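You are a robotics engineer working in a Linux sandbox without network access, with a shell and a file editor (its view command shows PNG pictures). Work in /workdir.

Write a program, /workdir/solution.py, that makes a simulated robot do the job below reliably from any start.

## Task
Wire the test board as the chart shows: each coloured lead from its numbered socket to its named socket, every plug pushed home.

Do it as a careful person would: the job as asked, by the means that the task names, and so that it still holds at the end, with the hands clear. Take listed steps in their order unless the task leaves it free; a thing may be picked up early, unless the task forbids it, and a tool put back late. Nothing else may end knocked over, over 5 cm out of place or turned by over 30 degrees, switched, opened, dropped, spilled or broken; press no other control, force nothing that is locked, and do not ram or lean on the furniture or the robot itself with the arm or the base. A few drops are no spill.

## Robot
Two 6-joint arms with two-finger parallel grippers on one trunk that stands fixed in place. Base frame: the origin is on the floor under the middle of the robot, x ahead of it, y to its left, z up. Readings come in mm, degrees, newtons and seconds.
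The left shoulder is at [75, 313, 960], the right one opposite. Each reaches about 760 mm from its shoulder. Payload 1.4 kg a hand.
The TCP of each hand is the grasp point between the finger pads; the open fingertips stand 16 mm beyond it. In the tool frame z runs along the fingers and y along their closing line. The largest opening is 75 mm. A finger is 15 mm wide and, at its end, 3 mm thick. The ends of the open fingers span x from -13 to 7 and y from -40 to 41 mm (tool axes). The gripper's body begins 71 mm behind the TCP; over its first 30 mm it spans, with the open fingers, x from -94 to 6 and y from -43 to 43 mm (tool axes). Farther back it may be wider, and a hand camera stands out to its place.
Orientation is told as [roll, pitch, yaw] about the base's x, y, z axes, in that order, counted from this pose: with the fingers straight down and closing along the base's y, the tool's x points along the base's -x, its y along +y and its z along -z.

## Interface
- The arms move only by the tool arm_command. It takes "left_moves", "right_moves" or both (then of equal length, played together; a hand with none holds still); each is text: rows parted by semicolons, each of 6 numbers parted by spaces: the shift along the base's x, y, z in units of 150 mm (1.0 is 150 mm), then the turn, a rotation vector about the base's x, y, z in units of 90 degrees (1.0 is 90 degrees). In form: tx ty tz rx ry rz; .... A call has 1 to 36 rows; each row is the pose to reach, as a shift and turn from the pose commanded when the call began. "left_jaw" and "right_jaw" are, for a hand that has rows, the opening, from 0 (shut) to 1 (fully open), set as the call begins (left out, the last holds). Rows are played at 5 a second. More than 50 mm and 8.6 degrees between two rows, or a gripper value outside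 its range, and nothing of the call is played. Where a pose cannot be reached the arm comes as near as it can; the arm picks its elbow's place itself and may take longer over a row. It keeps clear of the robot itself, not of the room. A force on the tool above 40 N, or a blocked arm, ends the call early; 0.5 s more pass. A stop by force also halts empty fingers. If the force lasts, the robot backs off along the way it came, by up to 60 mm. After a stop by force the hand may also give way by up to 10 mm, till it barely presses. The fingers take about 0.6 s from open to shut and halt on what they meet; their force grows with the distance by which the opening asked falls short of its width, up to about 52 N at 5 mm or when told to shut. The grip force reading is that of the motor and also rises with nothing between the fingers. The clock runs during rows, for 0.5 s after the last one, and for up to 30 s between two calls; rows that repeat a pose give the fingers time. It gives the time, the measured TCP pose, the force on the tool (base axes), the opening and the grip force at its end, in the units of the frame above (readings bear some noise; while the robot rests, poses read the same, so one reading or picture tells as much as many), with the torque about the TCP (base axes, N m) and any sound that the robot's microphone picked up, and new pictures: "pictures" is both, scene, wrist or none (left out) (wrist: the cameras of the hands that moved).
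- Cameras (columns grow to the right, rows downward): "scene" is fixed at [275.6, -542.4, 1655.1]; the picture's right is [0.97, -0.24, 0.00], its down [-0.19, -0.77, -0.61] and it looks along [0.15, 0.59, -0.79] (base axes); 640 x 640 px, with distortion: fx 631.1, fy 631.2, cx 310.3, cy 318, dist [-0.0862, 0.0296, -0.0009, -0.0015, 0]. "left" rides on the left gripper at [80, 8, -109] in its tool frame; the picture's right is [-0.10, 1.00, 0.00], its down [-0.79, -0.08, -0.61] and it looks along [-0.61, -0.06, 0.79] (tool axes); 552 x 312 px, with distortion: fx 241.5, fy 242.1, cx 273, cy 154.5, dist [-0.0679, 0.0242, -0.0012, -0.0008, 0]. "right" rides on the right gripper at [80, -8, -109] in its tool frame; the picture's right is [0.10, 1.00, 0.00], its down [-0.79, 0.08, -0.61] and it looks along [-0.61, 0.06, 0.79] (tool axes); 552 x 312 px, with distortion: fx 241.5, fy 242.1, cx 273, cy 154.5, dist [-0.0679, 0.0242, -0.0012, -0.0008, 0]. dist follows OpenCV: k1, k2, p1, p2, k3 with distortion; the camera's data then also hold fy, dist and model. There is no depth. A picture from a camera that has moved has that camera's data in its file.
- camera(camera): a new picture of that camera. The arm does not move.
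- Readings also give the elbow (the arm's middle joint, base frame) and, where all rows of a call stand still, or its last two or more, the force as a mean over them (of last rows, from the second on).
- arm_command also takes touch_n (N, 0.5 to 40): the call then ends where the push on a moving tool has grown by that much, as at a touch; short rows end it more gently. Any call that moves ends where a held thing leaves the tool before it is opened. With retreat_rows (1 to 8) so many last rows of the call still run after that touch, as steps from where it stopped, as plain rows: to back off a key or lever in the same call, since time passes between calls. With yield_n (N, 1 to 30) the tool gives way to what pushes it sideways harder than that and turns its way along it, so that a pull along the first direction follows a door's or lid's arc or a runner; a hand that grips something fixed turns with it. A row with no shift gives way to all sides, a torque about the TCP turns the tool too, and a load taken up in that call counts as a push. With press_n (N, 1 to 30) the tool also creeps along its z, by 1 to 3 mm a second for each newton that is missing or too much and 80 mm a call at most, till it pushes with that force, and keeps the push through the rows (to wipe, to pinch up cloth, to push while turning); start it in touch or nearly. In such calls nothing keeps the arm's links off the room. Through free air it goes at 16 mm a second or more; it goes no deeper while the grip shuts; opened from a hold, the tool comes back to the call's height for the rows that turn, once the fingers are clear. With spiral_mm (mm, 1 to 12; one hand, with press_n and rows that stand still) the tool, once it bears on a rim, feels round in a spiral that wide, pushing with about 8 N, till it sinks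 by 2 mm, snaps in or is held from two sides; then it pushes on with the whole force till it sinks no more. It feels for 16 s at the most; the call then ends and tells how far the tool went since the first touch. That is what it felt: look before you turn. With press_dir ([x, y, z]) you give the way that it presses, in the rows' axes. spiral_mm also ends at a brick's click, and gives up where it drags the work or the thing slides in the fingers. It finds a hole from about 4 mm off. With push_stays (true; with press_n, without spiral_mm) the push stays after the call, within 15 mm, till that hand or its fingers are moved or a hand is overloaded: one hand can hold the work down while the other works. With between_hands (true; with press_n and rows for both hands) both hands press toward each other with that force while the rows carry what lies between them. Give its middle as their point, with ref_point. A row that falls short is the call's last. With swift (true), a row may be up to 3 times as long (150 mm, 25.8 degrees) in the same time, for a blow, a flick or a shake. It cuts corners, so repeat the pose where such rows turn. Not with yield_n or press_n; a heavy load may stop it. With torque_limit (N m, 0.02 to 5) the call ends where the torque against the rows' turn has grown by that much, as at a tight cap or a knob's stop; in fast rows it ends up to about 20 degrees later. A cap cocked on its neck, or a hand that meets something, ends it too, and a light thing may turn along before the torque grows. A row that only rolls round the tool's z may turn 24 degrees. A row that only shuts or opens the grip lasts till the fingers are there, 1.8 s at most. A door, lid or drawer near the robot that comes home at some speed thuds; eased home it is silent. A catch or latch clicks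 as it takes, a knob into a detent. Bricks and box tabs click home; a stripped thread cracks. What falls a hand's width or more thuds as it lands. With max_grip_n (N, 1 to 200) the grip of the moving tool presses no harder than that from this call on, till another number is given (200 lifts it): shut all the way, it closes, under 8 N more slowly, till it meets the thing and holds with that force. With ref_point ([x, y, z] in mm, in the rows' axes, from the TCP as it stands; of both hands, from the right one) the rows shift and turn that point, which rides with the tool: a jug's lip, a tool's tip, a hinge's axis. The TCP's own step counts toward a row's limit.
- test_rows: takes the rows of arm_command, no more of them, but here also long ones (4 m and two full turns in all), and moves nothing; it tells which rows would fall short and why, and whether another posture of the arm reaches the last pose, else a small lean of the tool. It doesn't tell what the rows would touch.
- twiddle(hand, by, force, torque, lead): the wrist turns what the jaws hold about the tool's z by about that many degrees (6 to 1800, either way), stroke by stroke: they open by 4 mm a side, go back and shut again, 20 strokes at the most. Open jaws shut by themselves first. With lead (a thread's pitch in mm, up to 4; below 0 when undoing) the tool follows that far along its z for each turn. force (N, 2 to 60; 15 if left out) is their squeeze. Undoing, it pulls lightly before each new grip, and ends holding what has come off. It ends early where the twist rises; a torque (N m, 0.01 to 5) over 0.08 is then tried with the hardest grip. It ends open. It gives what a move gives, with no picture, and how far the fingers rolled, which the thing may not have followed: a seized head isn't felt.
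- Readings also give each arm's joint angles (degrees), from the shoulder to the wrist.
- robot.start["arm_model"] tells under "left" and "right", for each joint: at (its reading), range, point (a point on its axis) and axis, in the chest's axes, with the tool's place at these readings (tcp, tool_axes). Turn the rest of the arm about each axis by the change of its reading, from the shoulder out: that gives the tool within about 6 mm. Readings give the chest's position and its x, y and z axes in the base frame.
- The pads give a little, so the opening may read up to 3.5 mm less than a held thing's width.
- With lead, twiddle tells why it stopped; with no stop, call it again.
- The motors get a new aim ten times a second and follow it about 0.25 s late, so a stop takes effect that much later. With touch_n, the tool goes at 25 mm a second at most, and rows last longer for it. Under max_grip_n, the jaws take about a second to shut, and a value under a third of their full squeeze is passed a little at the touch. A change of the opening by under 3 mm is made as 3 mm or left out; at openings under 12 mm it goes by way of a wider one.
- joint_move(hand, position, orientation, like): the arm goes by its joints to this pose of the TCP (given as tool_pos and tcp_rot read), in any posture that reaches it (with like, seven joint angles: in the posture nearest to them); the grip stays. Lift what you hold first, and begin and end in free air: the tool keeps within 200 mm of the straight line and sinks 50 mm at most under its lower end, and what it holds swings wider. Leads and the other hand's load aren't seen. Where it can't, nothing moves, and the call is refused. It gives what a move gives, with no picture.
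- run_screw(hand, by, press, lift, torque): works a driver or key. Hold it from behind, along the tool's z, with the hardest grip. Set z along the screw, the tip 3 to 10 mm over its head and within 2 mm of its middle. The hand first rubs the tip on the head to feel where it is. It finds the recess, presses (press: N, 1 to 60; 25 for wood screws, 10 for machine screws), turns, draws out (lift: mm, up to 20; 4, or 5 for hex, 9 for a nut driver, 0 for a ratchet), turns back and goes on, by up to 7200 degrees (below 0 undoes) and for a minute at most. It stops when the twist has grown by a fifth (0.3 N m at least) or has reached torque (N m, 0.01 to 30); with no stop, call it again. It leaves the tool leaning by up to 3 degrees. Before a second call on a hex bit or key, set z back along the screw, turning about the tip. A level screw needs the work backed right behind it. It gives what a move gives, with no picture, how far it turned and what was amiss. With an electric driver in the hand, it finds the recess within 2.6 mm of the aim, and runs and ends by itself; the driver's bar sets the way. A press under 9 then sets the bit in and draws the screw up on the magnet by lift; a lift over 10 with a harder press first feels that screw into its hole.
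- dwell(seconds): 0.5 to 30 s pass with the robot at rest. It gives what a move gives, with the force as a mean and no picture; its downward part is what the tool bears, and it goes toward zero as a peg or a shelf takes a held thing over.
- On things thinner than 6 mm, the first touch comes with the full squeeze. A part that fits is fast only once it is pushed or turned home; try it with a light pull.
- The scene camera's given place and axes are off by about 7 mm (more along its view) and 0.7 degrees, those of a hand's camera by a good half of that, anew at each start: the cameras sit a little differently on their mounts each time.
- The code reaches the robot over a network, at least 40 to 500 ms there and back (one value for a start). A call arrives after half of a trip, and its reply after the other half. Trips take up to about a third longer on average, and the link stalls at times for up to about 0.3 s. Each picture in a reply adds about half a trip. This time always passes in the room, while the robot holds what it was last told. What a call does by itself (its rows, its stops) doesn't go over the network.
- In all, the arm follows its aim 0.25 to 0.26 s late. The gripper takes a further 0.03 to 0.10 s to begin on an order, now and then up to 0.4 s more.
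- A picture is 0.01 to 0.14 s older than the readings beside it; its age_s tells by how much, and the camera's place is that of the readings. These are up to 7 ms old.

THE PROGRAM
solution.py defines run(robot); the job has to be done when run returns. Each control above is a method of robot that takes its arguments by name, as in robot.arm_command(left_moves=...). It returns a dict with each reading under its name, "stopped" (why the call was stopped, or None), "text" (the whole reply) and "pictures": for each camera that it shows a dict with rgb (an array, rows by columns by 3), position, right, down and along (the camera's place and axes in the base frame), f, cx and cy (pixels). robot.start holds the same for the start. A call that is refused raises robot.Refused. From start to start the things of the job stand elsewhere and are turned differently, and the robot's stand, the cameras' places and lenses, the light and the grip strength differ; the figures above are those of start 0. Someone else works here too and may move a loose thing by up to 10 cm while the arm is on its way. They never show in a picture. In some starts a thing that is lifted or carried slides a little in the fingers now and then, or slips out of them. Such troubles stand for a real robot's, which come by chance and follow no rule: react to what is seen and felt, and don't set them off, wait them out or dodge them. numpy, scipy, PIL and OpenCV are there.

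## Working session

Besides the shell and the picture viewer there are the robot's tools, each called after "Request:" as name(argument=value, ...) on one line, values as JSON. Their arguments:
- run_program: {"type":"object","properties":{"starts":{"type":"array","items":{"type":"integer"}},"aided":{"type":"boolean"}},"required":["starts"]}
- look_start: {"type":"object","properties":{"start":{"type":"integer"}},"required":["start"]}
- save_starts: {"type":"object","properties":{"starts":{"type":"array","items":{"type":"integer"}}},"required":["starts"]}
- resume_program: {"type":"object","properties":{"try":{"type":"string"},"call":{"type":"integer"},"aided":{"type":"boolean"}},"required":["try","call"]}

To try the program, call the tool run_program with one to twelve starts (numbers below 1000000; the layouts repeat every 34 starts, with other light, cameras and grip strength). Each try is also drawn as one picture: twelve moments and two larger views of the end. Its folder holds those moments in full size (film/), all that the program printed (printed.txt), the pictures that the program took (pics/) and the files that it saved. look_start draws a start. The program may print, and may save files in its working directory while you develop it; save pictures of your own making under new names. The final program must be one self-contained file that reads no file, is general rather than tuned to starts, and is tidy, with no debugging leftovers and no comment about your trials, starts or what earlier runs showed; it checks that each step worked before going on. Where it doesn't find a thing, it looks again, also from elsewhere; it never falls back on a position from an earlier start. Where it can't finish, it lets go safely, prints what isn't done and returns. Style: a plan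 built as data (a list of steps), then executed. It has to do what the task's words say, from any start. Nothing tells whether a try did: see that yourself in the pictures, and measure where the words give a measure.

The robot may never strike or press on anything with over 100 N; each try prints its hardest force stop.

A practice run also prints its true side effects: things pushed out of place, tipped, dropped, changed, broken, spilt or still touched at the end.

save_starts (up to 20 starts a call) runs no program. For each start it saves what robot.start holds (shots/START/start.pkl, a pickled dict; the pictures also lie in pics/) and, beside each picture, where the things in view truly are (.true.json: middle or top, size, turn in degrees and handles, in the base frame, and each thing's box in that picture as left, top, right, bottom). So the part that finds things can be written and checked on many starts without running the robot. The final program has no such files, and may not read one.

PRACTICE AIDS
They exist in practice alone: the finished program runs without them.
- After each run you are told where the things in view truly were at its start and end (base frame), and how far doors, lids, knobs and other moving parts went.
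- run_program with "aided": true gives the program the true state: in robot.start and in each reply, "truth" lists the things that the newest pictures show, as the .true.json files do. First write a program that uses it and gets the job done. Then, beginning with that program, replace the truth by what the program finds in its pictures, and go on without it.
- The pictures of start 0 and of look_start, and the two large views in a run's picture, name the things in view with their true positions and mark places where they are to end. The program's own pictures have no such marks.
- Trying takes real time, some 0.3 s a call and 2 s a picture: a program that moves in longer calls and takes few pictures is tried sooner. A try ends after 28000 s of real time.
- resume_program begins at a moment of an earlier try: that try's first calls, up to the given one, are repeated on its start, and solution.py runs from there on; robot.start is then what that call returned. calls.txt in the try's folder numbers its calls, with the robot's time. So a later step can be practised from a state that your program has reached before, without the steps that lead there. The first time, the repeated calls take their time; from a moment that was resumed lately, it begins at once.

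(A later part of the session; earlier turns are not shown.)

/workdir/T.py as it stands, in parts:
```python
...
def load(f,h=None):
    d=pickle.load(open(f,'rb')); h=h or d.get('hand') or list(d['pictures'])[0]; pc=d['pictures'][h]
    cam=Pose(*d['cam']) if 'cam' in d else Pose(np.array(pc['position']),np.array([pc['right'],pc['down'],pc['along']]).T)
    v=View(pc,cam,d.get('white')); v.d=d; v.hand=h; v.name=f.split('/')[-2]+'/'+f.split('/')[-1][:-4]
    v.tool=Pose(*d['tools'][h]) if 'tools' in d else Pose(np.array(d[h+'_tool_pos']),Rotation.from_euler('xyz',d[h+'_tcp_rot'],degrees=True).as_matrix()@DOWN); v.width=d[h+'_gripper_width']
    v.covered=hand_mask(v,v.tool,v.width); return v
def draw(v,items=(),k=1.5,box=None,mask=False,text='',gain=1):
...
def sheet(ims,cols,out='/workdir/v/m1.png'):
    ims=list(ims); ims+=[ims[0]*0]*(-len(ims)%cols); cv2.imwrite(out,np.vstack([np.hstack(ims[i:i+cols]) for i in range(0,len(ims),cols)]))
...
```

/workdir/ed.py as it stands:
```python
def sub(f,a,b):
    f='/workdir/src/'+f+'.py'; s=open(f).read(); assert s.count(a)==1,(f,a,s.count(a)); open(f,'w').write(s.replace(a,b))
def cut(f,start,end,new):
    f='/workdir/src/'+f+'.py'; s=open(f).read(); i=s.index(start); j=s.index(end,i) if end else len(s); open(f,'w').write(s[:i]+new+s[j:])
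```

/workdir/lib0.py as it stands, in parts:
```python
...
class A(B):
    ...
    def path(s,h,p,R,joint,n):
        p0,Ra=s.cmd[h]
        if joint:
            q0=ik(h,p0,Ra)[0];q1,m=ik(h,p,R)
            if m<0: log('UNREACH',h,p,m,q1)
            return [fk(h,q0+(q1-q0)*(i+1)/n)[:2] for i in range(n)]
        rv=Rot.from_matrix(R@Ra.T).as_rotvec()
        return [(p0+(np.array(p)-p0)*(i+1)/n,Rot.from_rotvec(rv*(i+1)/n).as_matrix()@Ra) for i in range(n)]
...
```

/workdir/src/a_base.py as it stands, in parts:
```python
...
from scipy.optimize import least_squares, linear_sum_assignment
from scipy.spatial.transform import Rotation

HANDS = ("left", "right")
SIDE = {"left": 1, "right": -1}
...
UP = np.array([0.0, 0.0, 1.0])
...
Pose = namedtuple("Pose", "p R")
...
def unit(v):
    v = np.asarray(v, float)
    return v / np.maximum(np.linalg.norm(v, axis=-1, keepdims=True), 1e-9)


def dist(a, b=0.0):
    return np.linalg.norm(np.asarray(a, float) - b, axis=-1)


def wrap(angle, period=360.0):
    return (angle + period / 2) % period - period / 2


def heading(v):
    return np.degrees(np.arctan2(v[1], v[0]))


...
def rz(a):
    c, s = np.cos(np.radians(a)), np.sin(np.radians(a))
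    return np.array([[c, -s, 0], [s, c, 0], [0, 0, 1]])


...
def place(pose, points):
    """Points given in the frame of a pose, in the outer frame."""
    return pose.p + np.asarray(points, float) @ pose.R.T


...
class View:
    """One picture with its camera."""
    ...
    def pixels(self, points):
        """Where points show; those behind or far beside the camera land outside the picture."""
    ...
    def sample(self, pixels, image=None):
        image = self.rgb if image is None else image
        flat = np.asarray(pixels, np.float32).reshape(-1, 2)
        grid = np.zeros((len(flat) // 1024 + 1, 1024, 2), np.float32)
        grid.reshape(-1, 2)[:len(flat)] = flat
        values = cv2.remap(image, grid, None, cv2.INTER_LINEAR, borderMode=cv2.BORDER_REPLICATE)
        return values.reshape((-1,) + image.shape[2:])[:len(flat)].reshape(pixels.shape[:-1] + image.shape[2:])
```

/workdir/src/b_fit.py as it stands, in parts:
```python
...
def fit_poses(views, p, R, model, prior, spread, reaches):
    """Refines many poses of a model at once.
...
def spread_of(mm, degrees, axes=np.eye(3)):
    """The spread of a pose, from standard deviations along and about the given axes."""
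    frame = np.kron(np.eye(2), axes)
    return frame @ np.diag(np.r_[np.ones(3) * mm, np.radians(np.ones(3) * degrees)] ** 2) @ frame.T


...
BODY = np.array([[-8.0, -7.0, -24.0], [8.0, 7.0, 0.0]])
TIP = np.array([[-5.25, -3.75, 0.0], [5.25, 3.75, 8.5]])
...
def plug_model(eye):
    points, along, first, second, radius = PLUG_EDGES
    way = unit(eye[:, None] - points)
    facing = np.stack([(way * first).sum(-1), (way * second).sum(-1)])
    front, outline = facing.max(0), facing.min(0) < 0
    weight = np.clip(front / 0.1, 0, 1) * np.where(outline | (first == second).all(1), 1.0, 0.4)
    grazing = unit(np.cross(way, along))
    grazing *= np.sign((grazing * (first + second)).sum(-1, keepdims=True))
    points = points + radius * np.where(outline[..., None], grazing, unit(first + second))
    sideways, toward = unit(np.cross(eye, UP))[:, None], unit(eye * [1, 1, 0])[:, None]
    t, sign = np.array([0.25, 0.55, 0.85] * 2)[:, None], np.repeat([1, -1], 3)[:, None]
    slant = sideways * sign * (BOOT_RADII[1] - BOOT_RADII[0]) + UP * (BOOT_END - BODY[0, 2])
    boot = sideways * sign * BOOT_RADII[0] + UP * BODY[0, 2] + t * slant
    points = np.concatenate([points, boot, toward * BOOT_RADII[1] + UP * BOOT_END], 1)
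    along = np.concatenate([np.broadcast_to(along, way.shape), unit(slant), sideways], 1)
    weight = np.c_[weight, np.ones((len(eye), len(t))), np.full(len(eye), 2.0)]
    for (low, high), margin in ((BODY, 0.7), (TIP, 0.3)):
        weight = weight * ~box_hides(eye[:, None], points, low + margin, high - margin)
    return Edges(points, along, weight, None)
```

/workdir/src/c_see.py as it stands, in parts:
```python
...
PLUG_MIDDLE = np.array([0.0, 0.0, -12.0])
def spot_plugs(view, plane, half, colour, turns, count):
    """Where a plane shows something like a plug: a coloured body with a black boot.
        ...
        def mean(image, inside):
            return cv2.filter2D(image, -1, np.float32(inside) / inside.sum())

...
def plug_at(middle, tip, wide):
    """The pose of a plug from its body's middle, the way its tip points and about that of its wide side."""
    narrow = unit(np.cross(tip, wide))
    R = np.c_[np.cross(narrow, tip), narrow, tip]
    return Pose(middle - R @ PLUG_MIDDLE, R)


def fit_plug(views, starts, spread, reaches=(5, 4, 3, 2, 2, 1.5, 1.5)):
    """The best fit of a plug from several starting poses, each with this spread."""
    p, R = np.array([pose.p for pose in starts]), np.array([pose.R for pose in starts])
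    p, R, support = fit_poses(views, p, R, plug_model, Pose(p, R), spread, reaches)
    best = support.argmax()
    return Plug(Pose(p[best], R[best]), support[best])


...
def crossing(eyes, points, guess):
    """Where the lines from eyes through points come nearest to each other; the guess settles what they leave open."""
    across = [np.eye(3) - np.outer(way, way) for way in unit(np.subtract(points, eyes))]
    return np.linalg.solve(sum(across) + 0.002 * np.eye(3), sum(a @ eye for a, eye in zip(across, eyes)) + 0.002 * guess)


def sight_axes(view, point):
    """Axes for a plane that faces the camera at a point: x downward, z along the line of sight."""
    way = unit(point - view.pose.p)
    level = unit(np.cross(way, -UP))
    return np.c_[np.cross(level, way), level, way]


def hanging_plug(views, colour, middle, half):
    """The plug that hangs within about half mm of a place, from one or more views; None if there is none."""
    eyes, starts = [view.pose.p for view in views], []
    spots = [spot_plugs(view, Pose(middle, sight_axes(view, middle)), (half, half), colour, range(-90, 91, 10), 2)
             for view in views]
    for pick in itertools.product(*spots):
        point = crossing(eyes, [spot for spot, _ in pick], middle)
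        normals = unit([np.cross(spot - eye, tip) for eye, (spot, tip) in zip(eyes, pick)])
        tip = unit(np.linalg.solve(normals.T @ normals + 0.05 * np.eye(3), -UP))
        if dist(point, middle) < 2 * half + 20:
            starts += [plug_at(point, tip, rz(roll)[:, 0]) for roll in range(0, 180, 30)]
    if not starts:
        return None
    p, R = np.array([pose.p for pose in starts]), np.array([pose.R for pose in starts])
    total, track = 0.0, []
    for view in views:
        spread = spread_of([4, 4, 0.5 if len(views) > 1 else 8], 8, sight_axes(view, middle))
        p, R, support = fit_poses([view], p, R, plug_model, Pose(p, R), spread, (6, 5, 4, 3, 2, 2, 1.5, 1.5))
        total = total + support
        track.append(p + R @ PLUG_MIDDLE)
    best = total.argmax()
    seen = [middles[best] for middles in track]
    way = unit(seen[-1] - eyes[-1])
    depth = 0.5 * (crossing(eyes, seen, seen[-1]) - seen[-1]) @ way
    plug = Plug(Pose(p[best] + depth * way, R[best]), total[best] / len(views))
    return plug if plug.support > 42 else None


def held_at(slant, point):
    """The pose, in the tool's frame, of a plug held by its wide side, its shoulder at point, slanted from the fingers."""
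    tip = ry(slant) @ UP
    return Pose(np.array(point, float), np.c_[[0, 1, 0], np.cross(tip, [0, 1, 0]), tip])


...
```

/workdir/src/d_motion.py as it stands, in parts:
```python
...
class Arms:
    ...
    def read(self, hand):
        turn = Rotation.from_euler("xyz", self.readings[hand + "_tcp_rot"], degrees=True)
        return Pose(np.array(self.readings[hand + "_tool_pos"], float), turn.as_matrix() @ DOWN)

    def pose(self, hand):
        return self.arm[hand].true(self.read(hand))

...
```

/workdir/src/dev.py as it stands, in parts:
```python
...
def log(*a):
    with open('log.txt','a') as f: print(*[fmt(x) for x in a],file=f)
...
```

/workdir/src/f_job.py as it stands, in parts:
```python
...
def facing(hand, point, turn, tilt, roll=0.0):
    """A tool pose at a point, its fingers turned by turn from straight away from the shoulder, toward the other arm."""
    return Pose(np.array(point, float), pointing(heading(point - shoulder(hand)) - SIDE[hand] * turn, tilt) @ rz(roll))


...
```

View /workdir/v/m1.png

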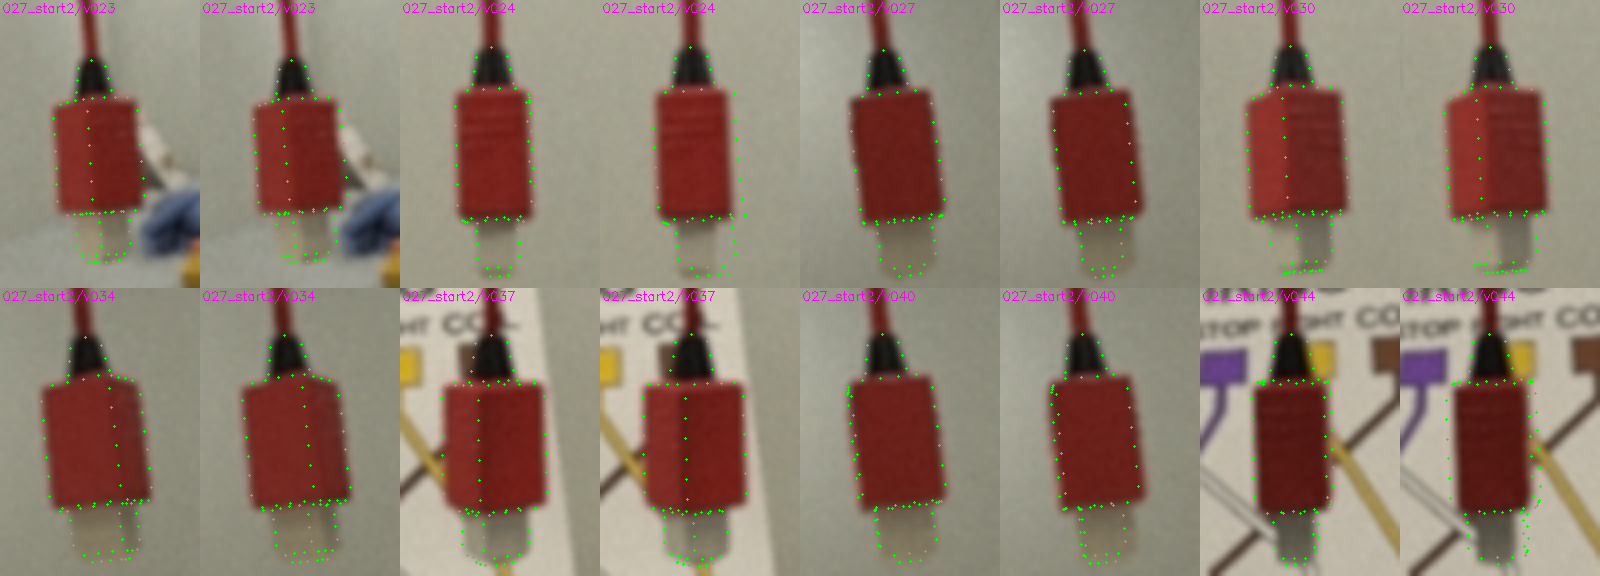

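```bash
cd /workdir; cp -r src bak/src_027; cat > t2.py <<'E'
from ed import *
sub('a_base','from scipy.spatial.transform import Rotation\n','from scipy.spatial.transform import Rotation\nfrom scipy.special import ndtr\n')
sub('b_fit','''    weight = np.clip(front / 0.1, 0, 1) * np.where(outline | (first == second).all(1), 1.0, 0.4)
''','''    inner = 0.4 * np.clip(facing.min(0) / 0.2 - 1, 0, 1)
    weight = np.clip(front / 0.1, 0, 1) * np.where(outline | (first == second).all(1), 1.0, inner)
''')
open('src/b_fit.py','a').write('''

def box_faces(low, high):
    """The four corners of each face of a box, in the same sense from outside."""
    faces = []
    for axis, sign in itertools.product(range(3), (1, -1)):
        ring = np.roll([(sign, -sign, -1), (sign, sign, -1), (sign, sign, 1), (sign, -sign, 1)], axis, 1)
        faces.append((low + high) / 2 + ring * (high - low) / 2)
    return np.array(faces)


def face_shares(view, corners, pixels, blur):
    """How much of each pixel is taken up by each face, for many poses; nothing for faces that are turned away."""
    corners = view.pixels(corners)
    inward = unit(np.roll(corners, -1, -2) - corners)[..., ::-1] * [1, -1]
    within = ndtr(np.float32(inward @ pixels.T - (inward * corners).sum(-1, keepdims=True)) / blur)
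    return (within[..., :2, :] + within[..., 2:, :] - 1).clip(0).prod(-2)


def shade_misfit(view, p, R, blur=1.1):
    """How badly the picture agrees with a plug of evenly lit faces, at each of several poses close together."""
    solids = (box_faces(*(BODY + [[0.2], [-0.2]] * np.array([1, 1, 0]))), box_faces(TIP[0], TIP[1] + UP))
    solids = [faces @ np.swapaxes(R, 1, 2)[:, None] + p[:, None, None] for faces in solids]
    outline = np.zeros(view.rgb.shape[:2], np.uint8)
    for faces in solids:
        cv2.fillConvexPoly(outline, cv2.convexHull(view.pixels(faces).reshape(-1, 2).round().astype(np.int32)), 1)
    outline = cv2.dilate(outline, np.ones((5, 5), np.uint8))
    rows, columns = np.nonzero(outline & (view.covered == 0))
    if len(rows) < 200:
        return np.zeros(len(p))
    behind = cv2.inpaint(view.rgb.astype(np.uint8), outline, 2, cv2.INPAINT_NS)[rows, columns]
    shades = view.rgb[rows, columns]
    shares = [face_shares(view, faces, np.c_[columns, rows], blur) for faces in solids]
    near, far = shares[::1 if (view.pose.p - p[0]) @ R[0, :, 2] < 0 else -1]
    far *= np.clip((1 - near.sum(1)) / (far.sum(1) + 1e-6), 0, 1)[:, None]
    colours = [np.median(shades[share.sum(1).mean(0) > 0.7 * share.sum(1).mean(0).max()], 0) for share in shares]
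    colours, shares = np.repeat(colours, 6, 0), np.concatenate(shares, 1)
    left = shades - np.einsum("hfn,fc->hnc", shares, colours) - (1 - shares.sum(1))[..., None] * behind
    weight = np.ones(left.shape[:2])
    for _ in range(3):
        normal = (shares * weight[:, None]) @ np.swapaxes(shares, 1, 2) + 1.5 * np.eye(12)
        light = np.linalg.solve(normal, (shares * weight[:, None]) @ left @ unit(colours).T * np.eye(12) @ np.ones((12, 1)))
        error = ((left - np.swapaxes(shares, 1, 2) @ (light * unit(colours))) ** 2).sum(-1) / 12 ** 2
        weight = 1 / (1 + error)
    return np.log1p(error).sum(1)
''')
cut('c_see','def hanging_plug(','def held_at(','''def hanging_plug(view, colour, middle, half):
    """The plug that hangs within about half mm of a place; None if there is none. Its distance and roll are rough."""
    axes = sight_axes(view, middle)
    plugs = [fit_plug([view], [plug_at(spot, upright(tip, spot - view.pose.p), rz(roll)[:, 0]) for roll in range(0, 180, 30)],
                      spread_of([4, 4, 8], 8, axes), (6, 5, 4, 3, 2, 2, 1.5, 1.5))
             for spot, tip in spot_plugs(view, Pose(middle, axes), (half, half), colour, range(-90, 91, 10), 3)]
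    return max((plug for plug in plugs if plug.support > 42), key=lambda plug: plug.support, default=None)


def upright(way, sight):
    """Of the directions that look like way along a line of sight, the one that points most nearly down."""
    normal = unit(np.cross(sight, way))
    return unit(unit(-UP + normal * normal[2]) + 0.3 * way)


def plug_from(views, plugs):
    """The pose of a plug that has been found in pictures from different sides."""
    eyes, middles = np.array([view.pose.p for view in views]), np.array([place(plug, PLUG_MIDDLE) for plug in plugs])
    middle = crossing(eyes, middles, middles[-1])
    normals = unit(np.cross(middles - eyes, [plug.R[:, 2] for plug in plugs]))
    tip = unit(np.linalg.solve(normals.T @ normals + 0.005 * np.eye(3), plugs[-1].R[:, 2]))
    square = plug_at(middle, tip, np.cross(tip, normals[-1]) + normals[-1]).R
    rolls, total = np.array([square @ rz(roll) for roll in range(0, 180, 6)]), 0.0
    for view, seen in zip(views, middles):
        axes = sight_axes(view, seen)
        p = seen + axes[:, 2] * ((middle - seen) @ axes[:, 2]) - rolls @ PLUG_MIDDLE
        p, R, _ = fit_poses([view], p, rolls, plug_model, Pose(p, rolls), spread_of([2, 2, 0.5], [0.1, 0.1, 1], axes), (3, 2, 1.5))
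        total = total + shade_misfit(view, p, R)
    plug_from.total=total; plug_from.rolls=rolls
    return Pose(p[total.argmin()], R[total.argmin()])


''')
E
python3 t2.py
cat > ev_hang.py <<'E'
exec(open('T.py').read())
import re
def pairs(run):
    looks=[]; last1=None
    for l in open(run+'/log.txt'):
        m=re.match(r'  look . (\d+)',l)
        if m: looks.append(int(m[1]))
        m=re.match(r'hanging_plug \S+ (\d) exp (\[.*?\]) (\S+) (\[.*?\])',l)
        if m and m[1]=='1': last1=(looks[-1],np.array(eval(m[4])))
        if m and m[1]=='2': yield last1[0],looks[-1],last1[1]
for run in sorted(glob.glob('runs/02[2-7]_start*')):
    if not os.path.exists(run+'/log.txt'): continue
    for a,b,mid in pairs(run):
        V=[load(f'{run}/v{n:03d}.pkl') for n in (a,b)]
        tr=[t for v in V for t in v.d.get('truth',[]) if 'plug' in t['name'] and t['centre'][2]>800]
        if not tr: continue
        t=min(tr[::-1],key=lambda t:dist(t['centre'],mid)//8); colour=t['name'].split()[0]
        t0=time.time(); P=[hanging_plug(v,colour,mid,25) for v in V]
        if None in P: print(run,a,b,'none'); continue
        pl=plug_from(V,[p.pose for p in P]); tot=plug_from.total; k=tot.argmin()
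        print(run[5:],a,b,colour,[int(p.support) for p in P],'droll %d'%wrap(heading(pl.R[:,0])-t['yaw'],180),'lean %d/%d'%(np.degrees(np.arccos(-pl.R[2,2])),t['tilt']),place(pl,PLUG_MIDDLE)-t['centre'],'best %d rival +%d'%(tot[k],np.roll(tot,-k)[5:26].min()-tot[k]),'%.1fs'%(time.time()-t0))
E
python3 ev_hang.py
```

```text
022_start0 25 26 green [102, 71] droll -3 lean 3/3 [-3.7 -1.3 -1.1] best 2668 rival +634 0.4s
022_start0 28 29 green [79, 86] droll 72 lean 63/64 [-4.1  5.2 -0.1] best 2487 rival +194 0.4s
runs/022_start0 30 31 none
022_start0 32 33 green [85, 73] droll 75 lean 61/64 [-3.7  5.3 -0.3] best 2812 rival +69 0.4s
022_start30 21 22 green [88, 83] droll 6 lean 3/4 [ 1.3  2.6 -1.7] best 2617 rival +321 0.3s
022_start30 24 25 green [48, 66] droll 0 lean 54/56 [4.2 5.2 2.4] best 2881 rival +166 0.5s
023_start0 25 26 green [107, 68] droll -3 lean 3/3 [-3.6 -2.1 -1.4] best 2377 rival +820 0.3s
023_start0 28 29 green [85, 91] droll 73 lean 5/3 [ 7.5 -0.4  1.7] best 2857 rival +93 0.3s
025_start0 25 26 green [107, 71] droll -4 lean 3/3 [-2.9 -0.6 -1.4] best 2539 rival +700 0.3s
025_start0 28 29 green [43, 94] droll 1 lean 4/5 [ 6.  -0.8  1.3] best 3983 rival +303 0.4s
026_start11 24 25 red [99, 73] droll -2 lean 4/4 [ 0.6 -3.8 -0. ] best 2241 rival +756 0.3s
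026_start11 27 28 red [82, 83] droll 0 lean 3/3 [ 2.  -6.4  0.2] best 2018 rival +87 0.3s
026_start11 37 38 red [106, 94] droll 2 lean 3/4 [ 2.3 -6.5  2. ] best 2820 rival +300 0.3s
026_start2 22 23 red [71, 52] droll -6 lean 3/3 [-0.   9.8  2.3] best 1760 rival +887 0.3s
026_start2 25 26 red [70, 69] droll -82 lean 2/3 [3.2 6.4 0.8] best 1350 rival +141 0.3s
026_start2 28 29 red [69, 57] droll 1 lean 3/3 [3.2 7.3 2.3] best 1569 rival +1063 0.4s
026_start2 31 32 red [69, 75] droll -77 lean 3/3 [3.5 8.  0.6] best 1297 rival +216 0.4s
027_start0 23 24 green [104, 74] droll 5 lean 3/3 [-3.3  1.  -0.7] best 1999 rival +605 0.5s
027_start0 27 28 green [87, 95] droll -3 lean 19/19 [-1.5  3.9  2.1] best 2583 rival +143 0.4s
027_start0 30 31 green [102, 98] droll -79 lean 18/19 [-0.9  2.2  0.6] best 2809 rival +53 0.4s
027_start2 23 24 red [62, 51] droll 1 lean 4/4 [ 0.6 10.6  1.9] best 2043 rival +720 0.3s
027_start2 26 27 red [66, 62] droll -41 lean 3/4 [ 0.  10.7  1.6] best 2504 rival +339 0.3s
027_start2 29 30 red [62, 62] droll -2 lean 2/4 [1.5 8.7 2.6] best 2128 rival +109 0.3s
027_start2 33 34 red [67, 59] droll -40 lean 2/2 [ 2.1 12.8  0.3] best 2003 rival +89 0.3s
027_start2 36 37 red [70, 81] droll 5 lean 3/3 [2.8 7.7 2.5] best 2218 rival +128 0.3s
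027_start2 39 40 red [63, 59] droll -85 lean 2/3 [2.3 6.6 0.8] best 1400 rival +144 0.3s
027_start2 43 44 red [71, 57] droll 10 lean 2/3 [2.6 8.2 3.8] best 2483 rival +438 0.3s
027_start2 47 48 red [62, 64] droll -86 lean 2/3 [2.5 9.1 1.2] best 1357 rival +311 0.3s
027_start2 50 51 red [70, 47] droll -2 lean 1/3 [2.7 7.9 2.6] best 1580 rival +880 0.3s
027_start2 53 54 red [68, 67] droll -80 lean 4/3 [2.7 8.6 0.7] best 1800 rival +222 0.3s
027_start30 23 24 red [97, 68] droll 3 lean 37/39 [1.8 6.9 2.2] best 3701 rival +778 0.3s
027_start30 26 27 red [87, 92] droll -3 lean 38/39 [3.1 4.7 0.1] best 2611 rival +93 0.6s
```

```bash
cd /workdir; sed -i 's/^    return np.log1p(error).sum(1)/    shade_misfit.dbg=(rows,columns,shades,left - np.swapaxes(shares, 1, 2) @ (light * unit(colours)),shares.sum(1))\n&/' src/b_fit.py
cat > t.py <<'E'
exec(open('T.py').read())
ims=[]
for run,a,b,colour in (('027_start2',39,40,'red'),('027_start0',30,31,'green')):
    V=[load(f'runs/{run}/v{n:03d}.pkl') for n in (a,b)]
    t=min([t for t in V[1].d['truth'] if t['name']==colour+' plug'],key=lambda t:t['centre'][2]); c=np.array(t['centre'],float)
    P=[hanging_plug(v,colour,c,25).pose for v in V]
    for o in (-1,1):
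        plug_from(V[::o],P[::o]); v=V[::o][-1]
        rows,cols,sh,res,cov=shade_misfit.dbg
        kt=np.abs(wrap(np.array([heading(R[:,0]) for R in plug_from.rolls])-t['yaw'],180)).argmin(); kb=plug_from.total.argmin()
        u=(int(cols.mean()),int(rows.mean())); box=(u[0]-22,u[1]-32,u[0]+22,u[1]+32)
        ims.append(draw(v,k=4,box=box)); rgb=v.rgb
        for k in (kt,kb):
            v.rgb=rgb.copy(); v.rgb[rows,cols]=128+3*res[k]; ims.append(draw(v,k=4,box=box))
        v.rgb=rgb
sheet(ims,6)
E
python3 t.py
```

```text
(no output)
```

View /workdir/v/m1.png

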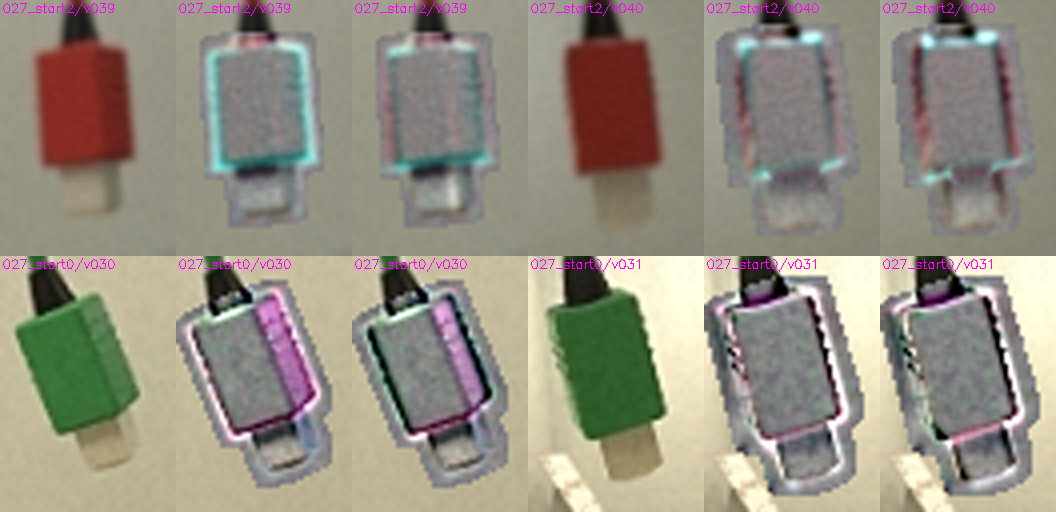

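```bash
cd /workdir; cat > t.py <<'E'
exec(open('T.py').read())
from scipy.optimize import least_squares as LS
for run,n,colour in (('027_start2',40,'red'),('027_start2',39,'red'),('027_start0',31,'green'),('026_start11',25,'red'),('027_start30',24,'red')):
    v=load(f'runs/{run}/v{n:03d}.pkl')
    t=min([t for t in v.d['truth'] if t['name']==colour+' plug'],key=lambda t:t['centre'][2]); c=np.array(t['centre'],float)
    P=hanging_plug(v,colour,c,25).pose
    ax=sight_axes(v,P.p); side=unit(np.cross(P.R[:,2],ax[:,2]))
    out=[]
    for s in (1,-1):
        xs=np.linspace(3,14,45); pts=place(P,[[0,0,z] for z in np.linspace(-12,-4,9)])[:,None]+s*side*xs[:,None]
        prof=v.sample(v.pixels(pts)).mean(0); px=dist(v.pixels(pts[0,0]),v.pixels(pts[0,-1]))/11
        for g in (1,2.2):
            r=[]
            for ch in range(3):
                f=lambda x:(x[0]**g+(x[1]**g-x[0]**g)*ndtr((xs-x[2])/x[3]))**(1/g)-prof[:,ch]
                o=LS(f,[prof[0,ch],prof[-1,ch],8,1],bounds=(0,300)); r.append((o.x[2],o.x[3]*px,np.sqrt((o.fun**2).mean())))
            r=np.array(r); print(run,n,s,g,'pos',np.array2string(r[:,0],precision=2),'sig',np.array2string(r[:,1],precision=2),'rms',r[:,2])
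E
python3 t.py
```

```text
027_start2 40 1 1 pos [8.8  8.75 8.73] sig [0.63 1.07 1.04] rms [1.5 0.4 0.4]
027_start2 40 1 2.2 pos [8.85 9.11 9.1 ] sig [0.63 0.99 0.96] rms [1.5 0.5 0.5]
027_start2 40 -1 1 pos [7.85 8.07 8.08] sig [0.92 1.28 1.25] rms [0.7 1.  0.9]
027_start2 40 -1 2.2 pos [7.95 8.52 8.54] sig [0.91 1.17 1.13] rms [0.7 0.7 0.6]
027_start2 39 1 1 pos [9.99 9.85 9.84] sig [0.61 1.07 1.03] rms [5.1 1.2 1.2]
027_start2 39 1 2.2 pos [10.05 10.25 10.24] sig [0.61 0.99 0.95] rms [5.1 1.1 1.1]
027_start2 39 -1 1 pos [9.99 9.98 9.97] sig [0.42 1.13 1.12] rms [1.7 0.4 0.5]
027_start2 39 -1 2.2 pos [10.   10.36 10.37] sig [0.42 1.06 1.05] rms [1.7 0.2 0.3]
027_start0 31 1 1 pos [8.46 8.48 8.47] sig [0.51 0.39 0.42] rms [0.8 2.6 1.7]
027_start0 31 1 2.2 pos [8.63 8.57 8.61] sig [0.47 0.37 0.39] rms [1.  2.6 1.6]
027_start0 31 -1 1 pos [8.32 8.22 8.34] sig [1.12 1.03 1.04] rms [2.7 2.7 2.5]
027_start0 31 -1 2.2 pos [8.69 8.42 8.66] sig [1.04 1.   0.97] rms [2.8 2.8 2.5]
026_start11 25 1 1 pos [7.31 7.25 7.25] sig [0.38 0.68 0.63] rms [3.6 1.6 1.8]
026_start11 25 1 2.2 pos [7.35 7.49 7.48] sig [0.38 0.62 0.57] rms [3.6 1.8 1.9]
026_start11 25 -1 1 pos [7.11 7.2  7.19] sig [0.36 0.74 0.7 ] rms [2.8 1.5 1.3]
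026_start11 25 -1 2.2 pos [7.15 7.45 7.45] sig [0.36 0.69 0.64] rms [2.8 1.6 1.4]
027_start30 24 1 1 pos [6.93 7.14 7.14] sig [0.48 0.72 0.7 ] rms [7.4 9.9 9.7]
027_start30 24 1 2.2 pos [6.98 7.33 7.33] sig [0.48 0.69 0.67] rms [7.4 9.8 9.6]
027_start30 24 -1 1 pos [7.61 7.64 7.63] sig [0.39 0.54 0.53] rms [14.6 18.  17.6]
027_start30 24 -1 2.2 pos [7.66 7.77 7.76] sig [0.39 0.52 0.51] rms [14.6 18.  17.5]
```

```bash
cd /workdir; cat > t2.py <<'E'
from ed import *
s=open('src/b_fit.py').read(); s=s[:s.index('\n\ndef box_faces')]; open('src/b_fit.py','w').write(s)
cut('c_see','def plug_from(','def held_at(','''def roll_misfit(view, middle, rolls):
    """How badly the run of shades across a plug's body and tip suits each of these turns about its axis."""
    tip, sight = rolls[0, :, 2], middle - view.pose.p
    across = unit(np.cross(tip, sight))
    x = np.arange(-13.0, 13.1, 0.3)
    slope = abs(unit(sight) @ tip)
    total = 0.0
    for half, radius, heights, worth in ((BODY[1], 0.9, (9 - 12 * slope) * np.linspace(-1, 1, 15), 1.0),
                                         (TIP[1], 0.3, np.linspace(15.5, 19, 5), 0.6)):
        reach = x[np.abs(x) < dist(half) + 2.5]
        profile = view.sample(view.pixels(middle + heights[:, None, None] * tip + reach[:, None] * across)).mean(0)
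        corners = (half - radius) * [(1, 1, 0), (1, -1, 0), (-1, -1, 0), (-1, 1, 0)] @ np.swapaxes(rolls, 1, 2)
        depth = corners @ unit(sight)
        seen = corners @ across / (1 + depth / dist(sight))
        inner = np.take_along_axis(seen, depth.argmin(1)[:, None], 1)[:, 0] * (1 + radius / dist(half))
        edges = np.stack([seen.min(1) - radius, inner, seen.max(1) + radius], -1)
        shift, scale, blur = np.array(list(itertools.product(np.arange(-1.2, 1.3, 0.15), (0.985, 1.0, 1.015), (0.4, 0.6, 0.85)))).T[..., None, None]
        steps = ndtr((reach - (edges[:, None, :, None] * scale + shift)) / blur)
        basis = -np.diff(steps, axis=-2, prepend=1, append=0)
        alike = np.outer([0, 1, -1, 0], [0, 1, -1, 0]) * 0.3 + 1e-3 * np.eye(4)
        pull = basis @ profile
        error = (profile ** 2).sum() - (pull * np.linalg.solve(basis @ np.swapaxes(basis, -1, -2) + alike, pull)).sum((-1, -2))
        total = total + worth * np.log(error.min(1) / len(reach) + 4)
    return total


def plug_from(views, plugs):
    """The pose of a plug that has been found in pictures from different sides."""
    eyes, middles = np.array([view.pose.p for view in views]), np.array([place(plug, PLUG_MIDDLE) for plug in plugs])
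    middle = crossing(eyes, middles, middles[-1])
    sights = unit(middles - eyes)
    normals = unit(np.cross(sights, [plug.R[:, 2] for plug in plugs]))
    tip = unit(np.linalg.solve(normals.T @ normals + 0.005 * np.eye(3), plugs[-1].R[:, 2]))
    rolls = np.array([plug_at(middle, tip, normals[-1]).R @ rz(roll) for roll in range(0, 180, 3)])
    seen = [point + sight * ((middle - point) @ sight) for point, sight in zip(middles, sights)]
    total = sum(roll_misfit(view, point, rolls) for view, point in zip(views, seen))
    plug_from.total=total; plug_from.rolls=rolls
    return plug_at(seen[-1], tip, rolls[total.argmin(), :, 0])


''')
E
python3 t2.py; sed -i "s/'best %d rival +%d'%(tot\[k\],np.roll(tot,-k)\[5:26\]/'best %.1f rival +%.2f'%(tot[k],np.roll(tot,-k)[10:51]/" ev_hang.py; python3 ev_hang.py
```

```text
022_start0 25 26 green [102, 71] droll -3 lean 3/3 [-3.7 -1.6 -1.1] best 12.9 rival +3.72 0.6s
022_start0 28 29 green [79, 86] droll 6 lean 62/64 [-4.2  4.9 -0. ] best 14.4 rival +2.15 0.6s
runs/022_start0 30 31 none
022_start0 32 33 green [85, 73] droll 3 lean 61/64 [-3.4  5.5 -0.4] best 13.1 rival +2.41 0.7s
022_start30 21 22 green [88, 83] droll 3 lean 3/4 [ 1.2  2.5 -1.7] best 13.4 rival +2.58 0.8s
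022_start30 24 25 green [48, 66] droll 0 lean 54/56 [4.1 5.8 1.8] best 14.4 rival +2.24 0.7s
023_start0 25 26 green [107, 68] droll -3 lean 3/3 [-3.7 -2.4 -1.5] best 13.4 rival +2.96 0.5s
023_start0 28 29 green [85, 91] droll 79 lean 5/3 [ 7.5 -0.7  1.9] best 14.1 rival +1.09 0.5s
025_start0 25 26 green [107, 71] droll -4 lean 3/3 [-3.  -0.9 -1.3] best 15.5 rival +2.69 0.6s
025_start0 28 29 green [43, 94] droll -85 lean 5/5 [ 6.5 -1.5  1.5] best 17.6 rival +0.50 0.5s
026_start11 24 25 red [99, 73] droll -5 lean 4/4 [ 0.3 -3.8 -0.3] best 12.2 rival +4.72 0.5s
026_start11 27 28 red [82, 83] droll 0 lean 3/3 [ 1.6 -6.5  0.4] best 10.5 rival +2.72 0.5s
026_start11 37 38 red [106, 94] droll 0 lean 3/4 [ 2.3 -6.6  2. ] best 12.7 rival +2.67 0.5s
026_start2 22 23 red [71, 52] droll -3 lean 3/3 [ 0.  10.3  1.7] best 12.8 rival +3.28 0.5s
026_start2 25 26 red [70, 69] droll 0 lean 2/3 [3.2 6.4 0.9] best 10.0 rival +0.39 0.5s
026_start2 28 29 red [69, 57] droll 4 lean 3/3 [3.1 7.6 2.2] best 11.0 rival +5.86 0.5s
026_start2 31 32 red [69, 75] droll -77 lean 3/3 [3.5 8.1 0.5] best 10.6 rival +0.01 0.5s
027_start0 23 24 green [104, 74] droll 2 lean 3/3 [-3.2  0.7 -0.7] best 12.6 rival +5.54 0.6s
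027_start0 27 28 green [87, 95] droll -3 lean 19/19 [-1.5  3.9  2.1] best 9.9 rival +1.87 0.5s
027_start0 30 31 green [102, 98] droll 1 lean 18/19 [-1.2  1.9  0.2] best 13.6 rival +2.40 0.5s
027_start2 23 24 red [62, 51] droll -4 lean 4/4 [ 0.7 11.1  1.6] best 13.4 rival +3.43 0.5s
027_start2 26 27 red [66, 62] droll -59 lean 3/4 [ 0.1 11.   1.4] best 13.6 rival +1.54 0.9s
027_start2 29 30 red [62, 62] droll 3 lean 2/4 [1.1 9.  2.4] best 12.0 rival +2.10 0.8s
027_start2 33 34 red [67, 59] droll 10 lean 2/2 [ 2.1 13.   0.2] best 12.4 rival +0.85 0.8s
027_start2 36 37 red [70, 81] droll 5 lean 3/3 [2.3 7.7 2.4] best 11.2 rival +1.90 0.6s
027_start2 39 40 red [63, 59] droll -82 lean 2/3 [2.2 6.5 1. ] best 9.7 rival +0.28 0.5s
027_start2 43 44 red [71, 57] droll 7 lean 0/3 [2.4 7.  3.3] best 13.6 rival +2.83 0.5s
027_start2 47 48 red [62, 64] droll -83 lean 2/3 [2.6 9.3 1.1] best 9.3 rival +1.48 0.5s
027_start2 50 51 red [70, 47] droll -2 lean 1/3 [2.4 7.8 2.5] best 10.2 rival +5.86 0.5s
027_start2 53 54 red [68, 67] droll -83 lean 4/3 [2.7 8.9 0.7] best 10.6 rival +1.35 0.5s
027_start30 23 24 red [97, 68] droll -1 lean 37/39 [1.8 7.2 1.4] best 17.1 rival +0.71 0.7s
027_start30 26 27 red [87, 92] droll 0 lean 38/39 [3.  4.8 0.1] best 11.7 rival +2.79 0.6s
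```

```bash
cd /workdir; cat > t.py <<'E'
exec(open('T.py').read())
ims=[]
for run,a,b,colour in (('027_start2',47,48,'red'),('027_start2',26,27,'red'),('023_start0',28,29,'green'),('025_start0',28,29,'green')):
    V=[load(f'runs/{run}/v{n:03d}.pkl') for n in (a,b)]
    t=min([t for t in V[1].d['truth'] if t['name']==colour+' plug'],key=lambda t:t['centre'][2]); c=np.array(t['centre'],float)
    P=[hanging_plug(v,colour,c,25).pose for v in V]
    for o in (-1,1):
        pl=plug_from(V[::o],P[::o]); v=V[::o][-1]; m=place(pl,PLUG_MIDDLE)
        rolls=np.array([plug_at(m,pl.R[:,2],rz(t['yaw']+r)[:,0]).R for r in range(-90,90,6)])
        e=roll_misfit(v,m,rolls); print(run,v.name[-3:],'dist %.0f own %.0f'%(dist(m,v.pose.p),dist(place(P[::o][-1],PLUG_MIDDLE),v.pose.p)),'aspect',round(wrap(t['yaw']-heading(m-v.pose.p)-90,180)),((e-e.min())*10).round().astype(int))
        u=v.pixels(m).astype(int); ims.append(draw(v,k=4,box=(u[0]-22,u[1]-32,u[0]+22,u[1]+32),gain=1.4))
sheet(ims,8)
E
python3 t.py
```

```text
027_start2 047 dist 216 own 222 aspect -30 [ 9  0 13 29 41 51 48 41 31 22 19 21 23 23 19 12  3  3 13 30 43 37 28 25 25 28 30 30 27 20]
027_start2 048 dist 187 own 192 aspect 6 [19  1 24 37 46 52 54 55 53 49 43 34 22 12  0 10 20 30 39 47 53 56 55 51 46 37 25  2 14 39]
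027_start2 026 dist 215 own 223 aspect -38 [40 42 41 38 30 19 15 12  0 10 21 31 38 44 47 48 47 45 40 33 29 28 27 24 22 27 33 36 38 38]
027_start2 027 dist 187 own 193 aspect 1 [28  0 16 29 39 46 50 52 52 50 47 41 32 19 13  8 16 18 29 39 46 51 54 52 48 43 35 25  9  2]
023_start0 028 dist 287 own 302 aspect 24 [17 25 31 34 36 35 33 29 23 16 13 16 10  0  3 10 16 22 28 31 31 27 19 11  6 12 21 12  1  5]
023_start0 029 dist 226 own 213 aspect 56 [13 16 25 36 43 48 50 45 39 30 18 15 11  8  3  4 21 34 43 48 52 55 50 44 35 24 10  0  2  9]
025_start0 028 dist 218 own 194 aspect 63 [ 0  5 20 29 35 34 27 18  7  5  5  6  5  4  3 14 27 36 41 46 45 41 35 25 13  4  4  4  5  2]
025_start0 029 dist 169 own 160 aspect 19 [12  9 11 14 17 18 18 18 18 18 19 20 19 15  9  0  1  9 14 15 16 15 14 15 18 24 29 32 26 19]
```

View /workdir/v/m1.png

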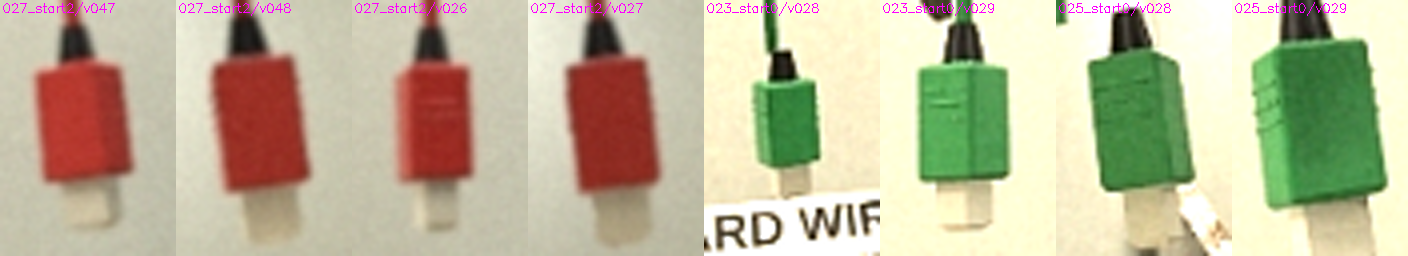

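```bash
cd /workdir; ./L 027_start30 22 '.' 150; cat > t.py <<'E'
exec(open('T.py').read())
sheet([draw(load(f'runs/027_start30/v{n:03d}.pkl'),k=1) for n in (20,21,23,27)],2)
E
python3 t.py
```

```text
hanging_plug 0.2s 1 exp [370 30 940.3] 92.61 [408.6 17.2 963.3] wide -26.21 lean 38.33
mv l t 132.9 [349.4 40.3 982.5] [-0.1 -70.1 -21.3] err [-1.2 0.7 -0.3] F [-1.69 2.24 -1] w 39.9  
look l 24 [red [370 36 1295] -44 175 red [404 17 963] 155 39]
hanging_plug 0.2s 2 exp [408.6 17.2 963.3] 98.02 [406.8 23.4 964.9] wide -22.41 lean 40.11
mv r t 134.6 [365.7 27.1 1292.2] [172.4 -67 -117] err [1.7 0.5 -2.9] F [0.6 1.9 2.2] w 15.2  
mv l t 134.6 [345.6 54.3 985] [3.4 -62.6 -32.8] err [-0.3 -0.4 0.1] F [2.2 -2 -1.1] w 39.9  
mv r t 136.3 [404.6 24.1 1340.1] [167.9 -65.7 -100.4] err [0 -0.1 -0.2] F [-4 -1.6 -3.6] w 15.2  
mv l t 136.3 [392.6 80.1 972.3] [7.6 -47.4 -51.8] err [-0.1 0.3 0.9] F [-5.1 2.8 -3.2] w 39.9  
mv r t 139.4 [370.8 30.1 1290.5] [178.9 -70.1 -82.4] err [0.8 0.1 0.5] F [-2.54 0.17 -0.7] w 15.2  
mv l t 139.4 [404.5 142.9 1019.4] [-51.1 -34.3 -27.3] err [0.1 0.8 -0.1] F [-4.46 -0.82 -1.16] w 39.9  
mv l t 142.1 [353.3 127.4 992.3] [-0.8 -70 -57.5] err [0.1 0.9 -0.6] F [2.48 0.23 0.62] w 39.9  
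look l 25 [red [362 38 1296] 6 175 red [399 44 964] -158 39]
hanging_plug 0.1s 1 exp [398.7 53.9 964.9] 90.87 [401.7 49.3 965.1] wide -70.82 lean 38.78
look l 26 [red [362 38 1296] 6 175 red [399 44 964] -158 39]
hanging_plug 0.1s 1 exp [398.7 53.9 964.9] 90.52 [401.8 49.2 965.2] wide -70.66 lean 38.76
mv l t 145.1 [404.9 111.8 984.3] [-0.1 -69.8 -92.5] err [-0.1 0.5 -0.3] F [-2.35 -1.09 -0.2] w 39.9  
look l 27 [red [362 38 1296] 6 175 red [399 44 964] -158 39]
hanging_plug 0.4s 2 exp [401.8 49.2 965.2] 89.62 [401.9 47.3 964.1] wide -59.98 lean 37.46
FAILED p = line_upjob hand colour part middle half yaw
poses = arms.best[{giver: lifted hand: backedgrasp by} for by in 0 60]
for _ lifted grasp in sortedoptions key=lambda option: option[0] hands=12[0]
<run_path>.Failed: no pose with room enough was found
```

View /workdir/v/m1.png

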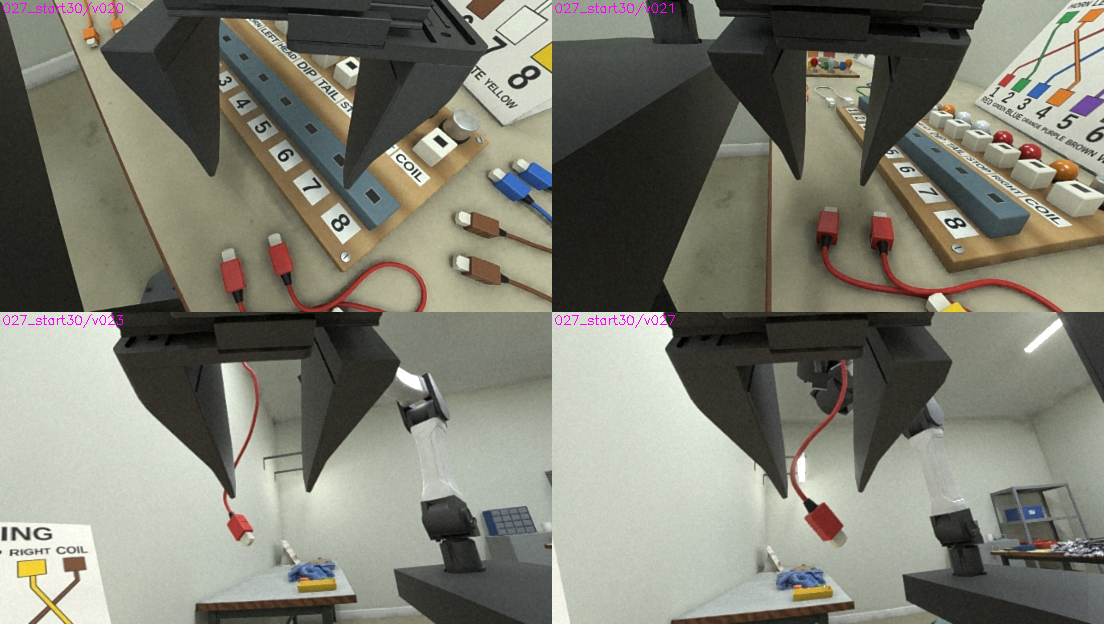

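```bash
cd /workdir; ls runs/027_start0/film runs/027_start0/pics | head -20 | tr '\n' ' '; cat > t.py <<'E'
exec(open('T.py').read())
ims=[draw(load(f'runs/027_start0/v{n:03d}.pkl'),k=1.4) for n in (20,21,22,23)]
sheet(ims,2)
E
python3 t.py
```

```text
runs/027_start0/film: 00_0s.png 01_11s.png 02_34s.png 03_51s.png 04_67s.png 05_82s.png 06_100s.png 07_123s.png 08_151s.png 09_170s.png 10_209s.png 11_228s.png  runs/027_start0/pics: 000_left.json 000_left.png 000_right.json 000_right.png 000_scene.json 
```

View /workdir/v/m1.png

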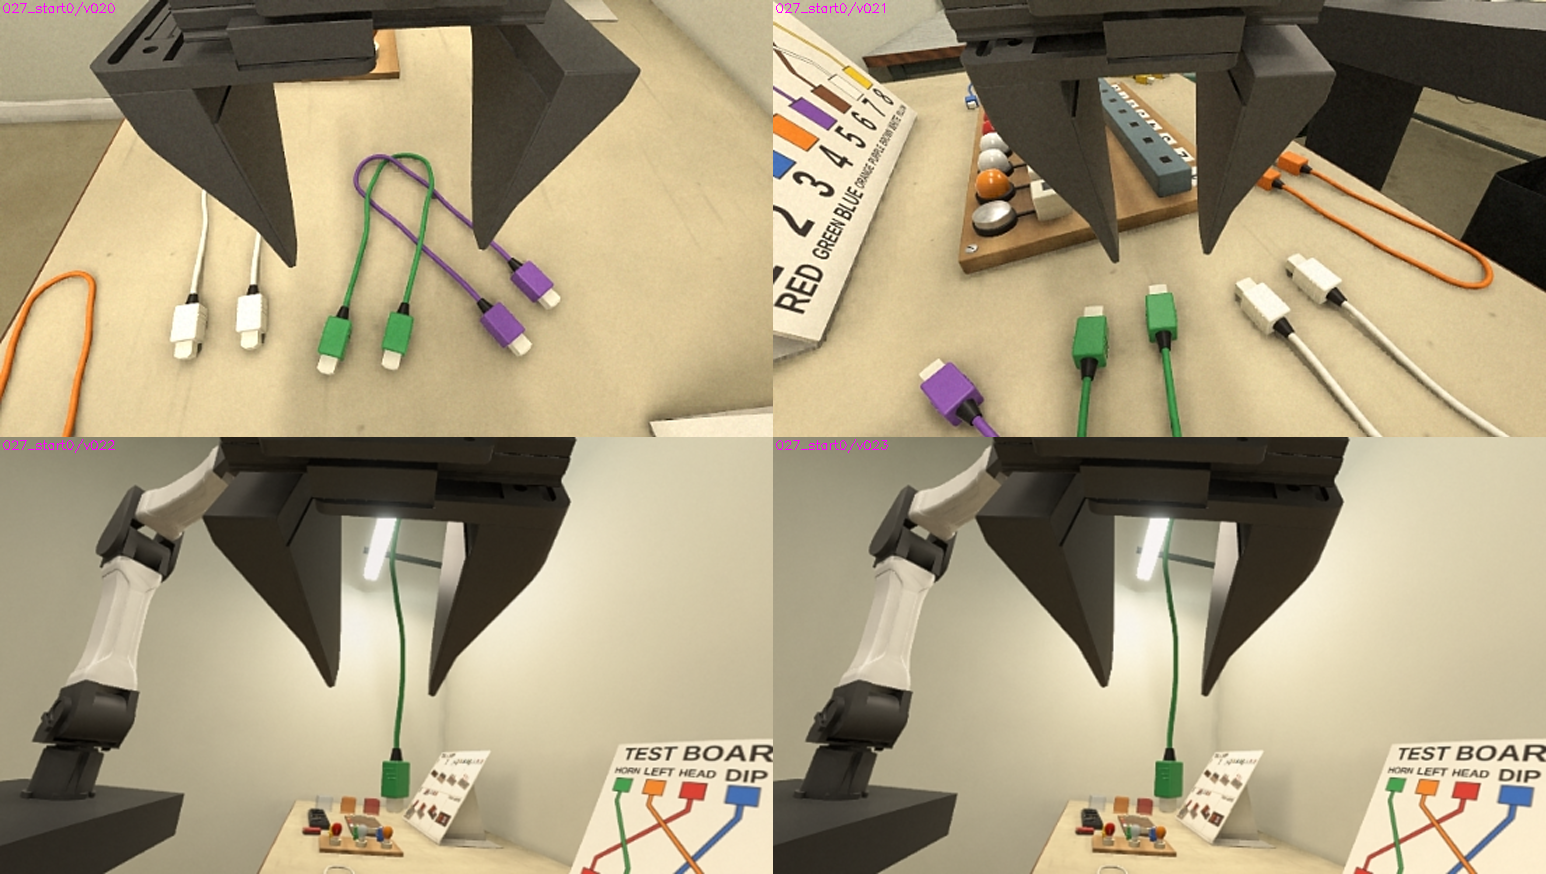

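```bash
cd /workdir; cat > t.py <<'E'
exec(open('T.py').read())
import json
ims=[]
for s in range(34):
    d=pickle.load(open(f'shots/{s}/start.pkl','rb')); pc=d['pictures']['scene']
    v=View(pc,Pose(np.array(pc['position']),np.array([pc['right'],pc['down'],pc['along']]).T))
    xs,ys=np.meshgrid(np.arange(800,180,-2.6),np.arange(660,-440,-2.6),indexing='ij')
    im=np.clip(v.sample(v.pixels(np.dstack([xs,ys,xs*0+745])))[...,::-1]*1.15,0,255).astype(np.uint8).copy()
    cv2.putText(im,str(s),(2,16),0,.6,(255,0,255),2); ims.append(im)
sheet(ims[:16],4); sheet(ims[16:32],4,'v/m2.png')
f=[cv2.imread(f'runs/027_start0/film/{n}.png') for n in ('07_123s','08_151s')]
cv2.imwrite('v/m3.png',np.hstack(f))
E
python3 t.py
```

```text
(no output)
```

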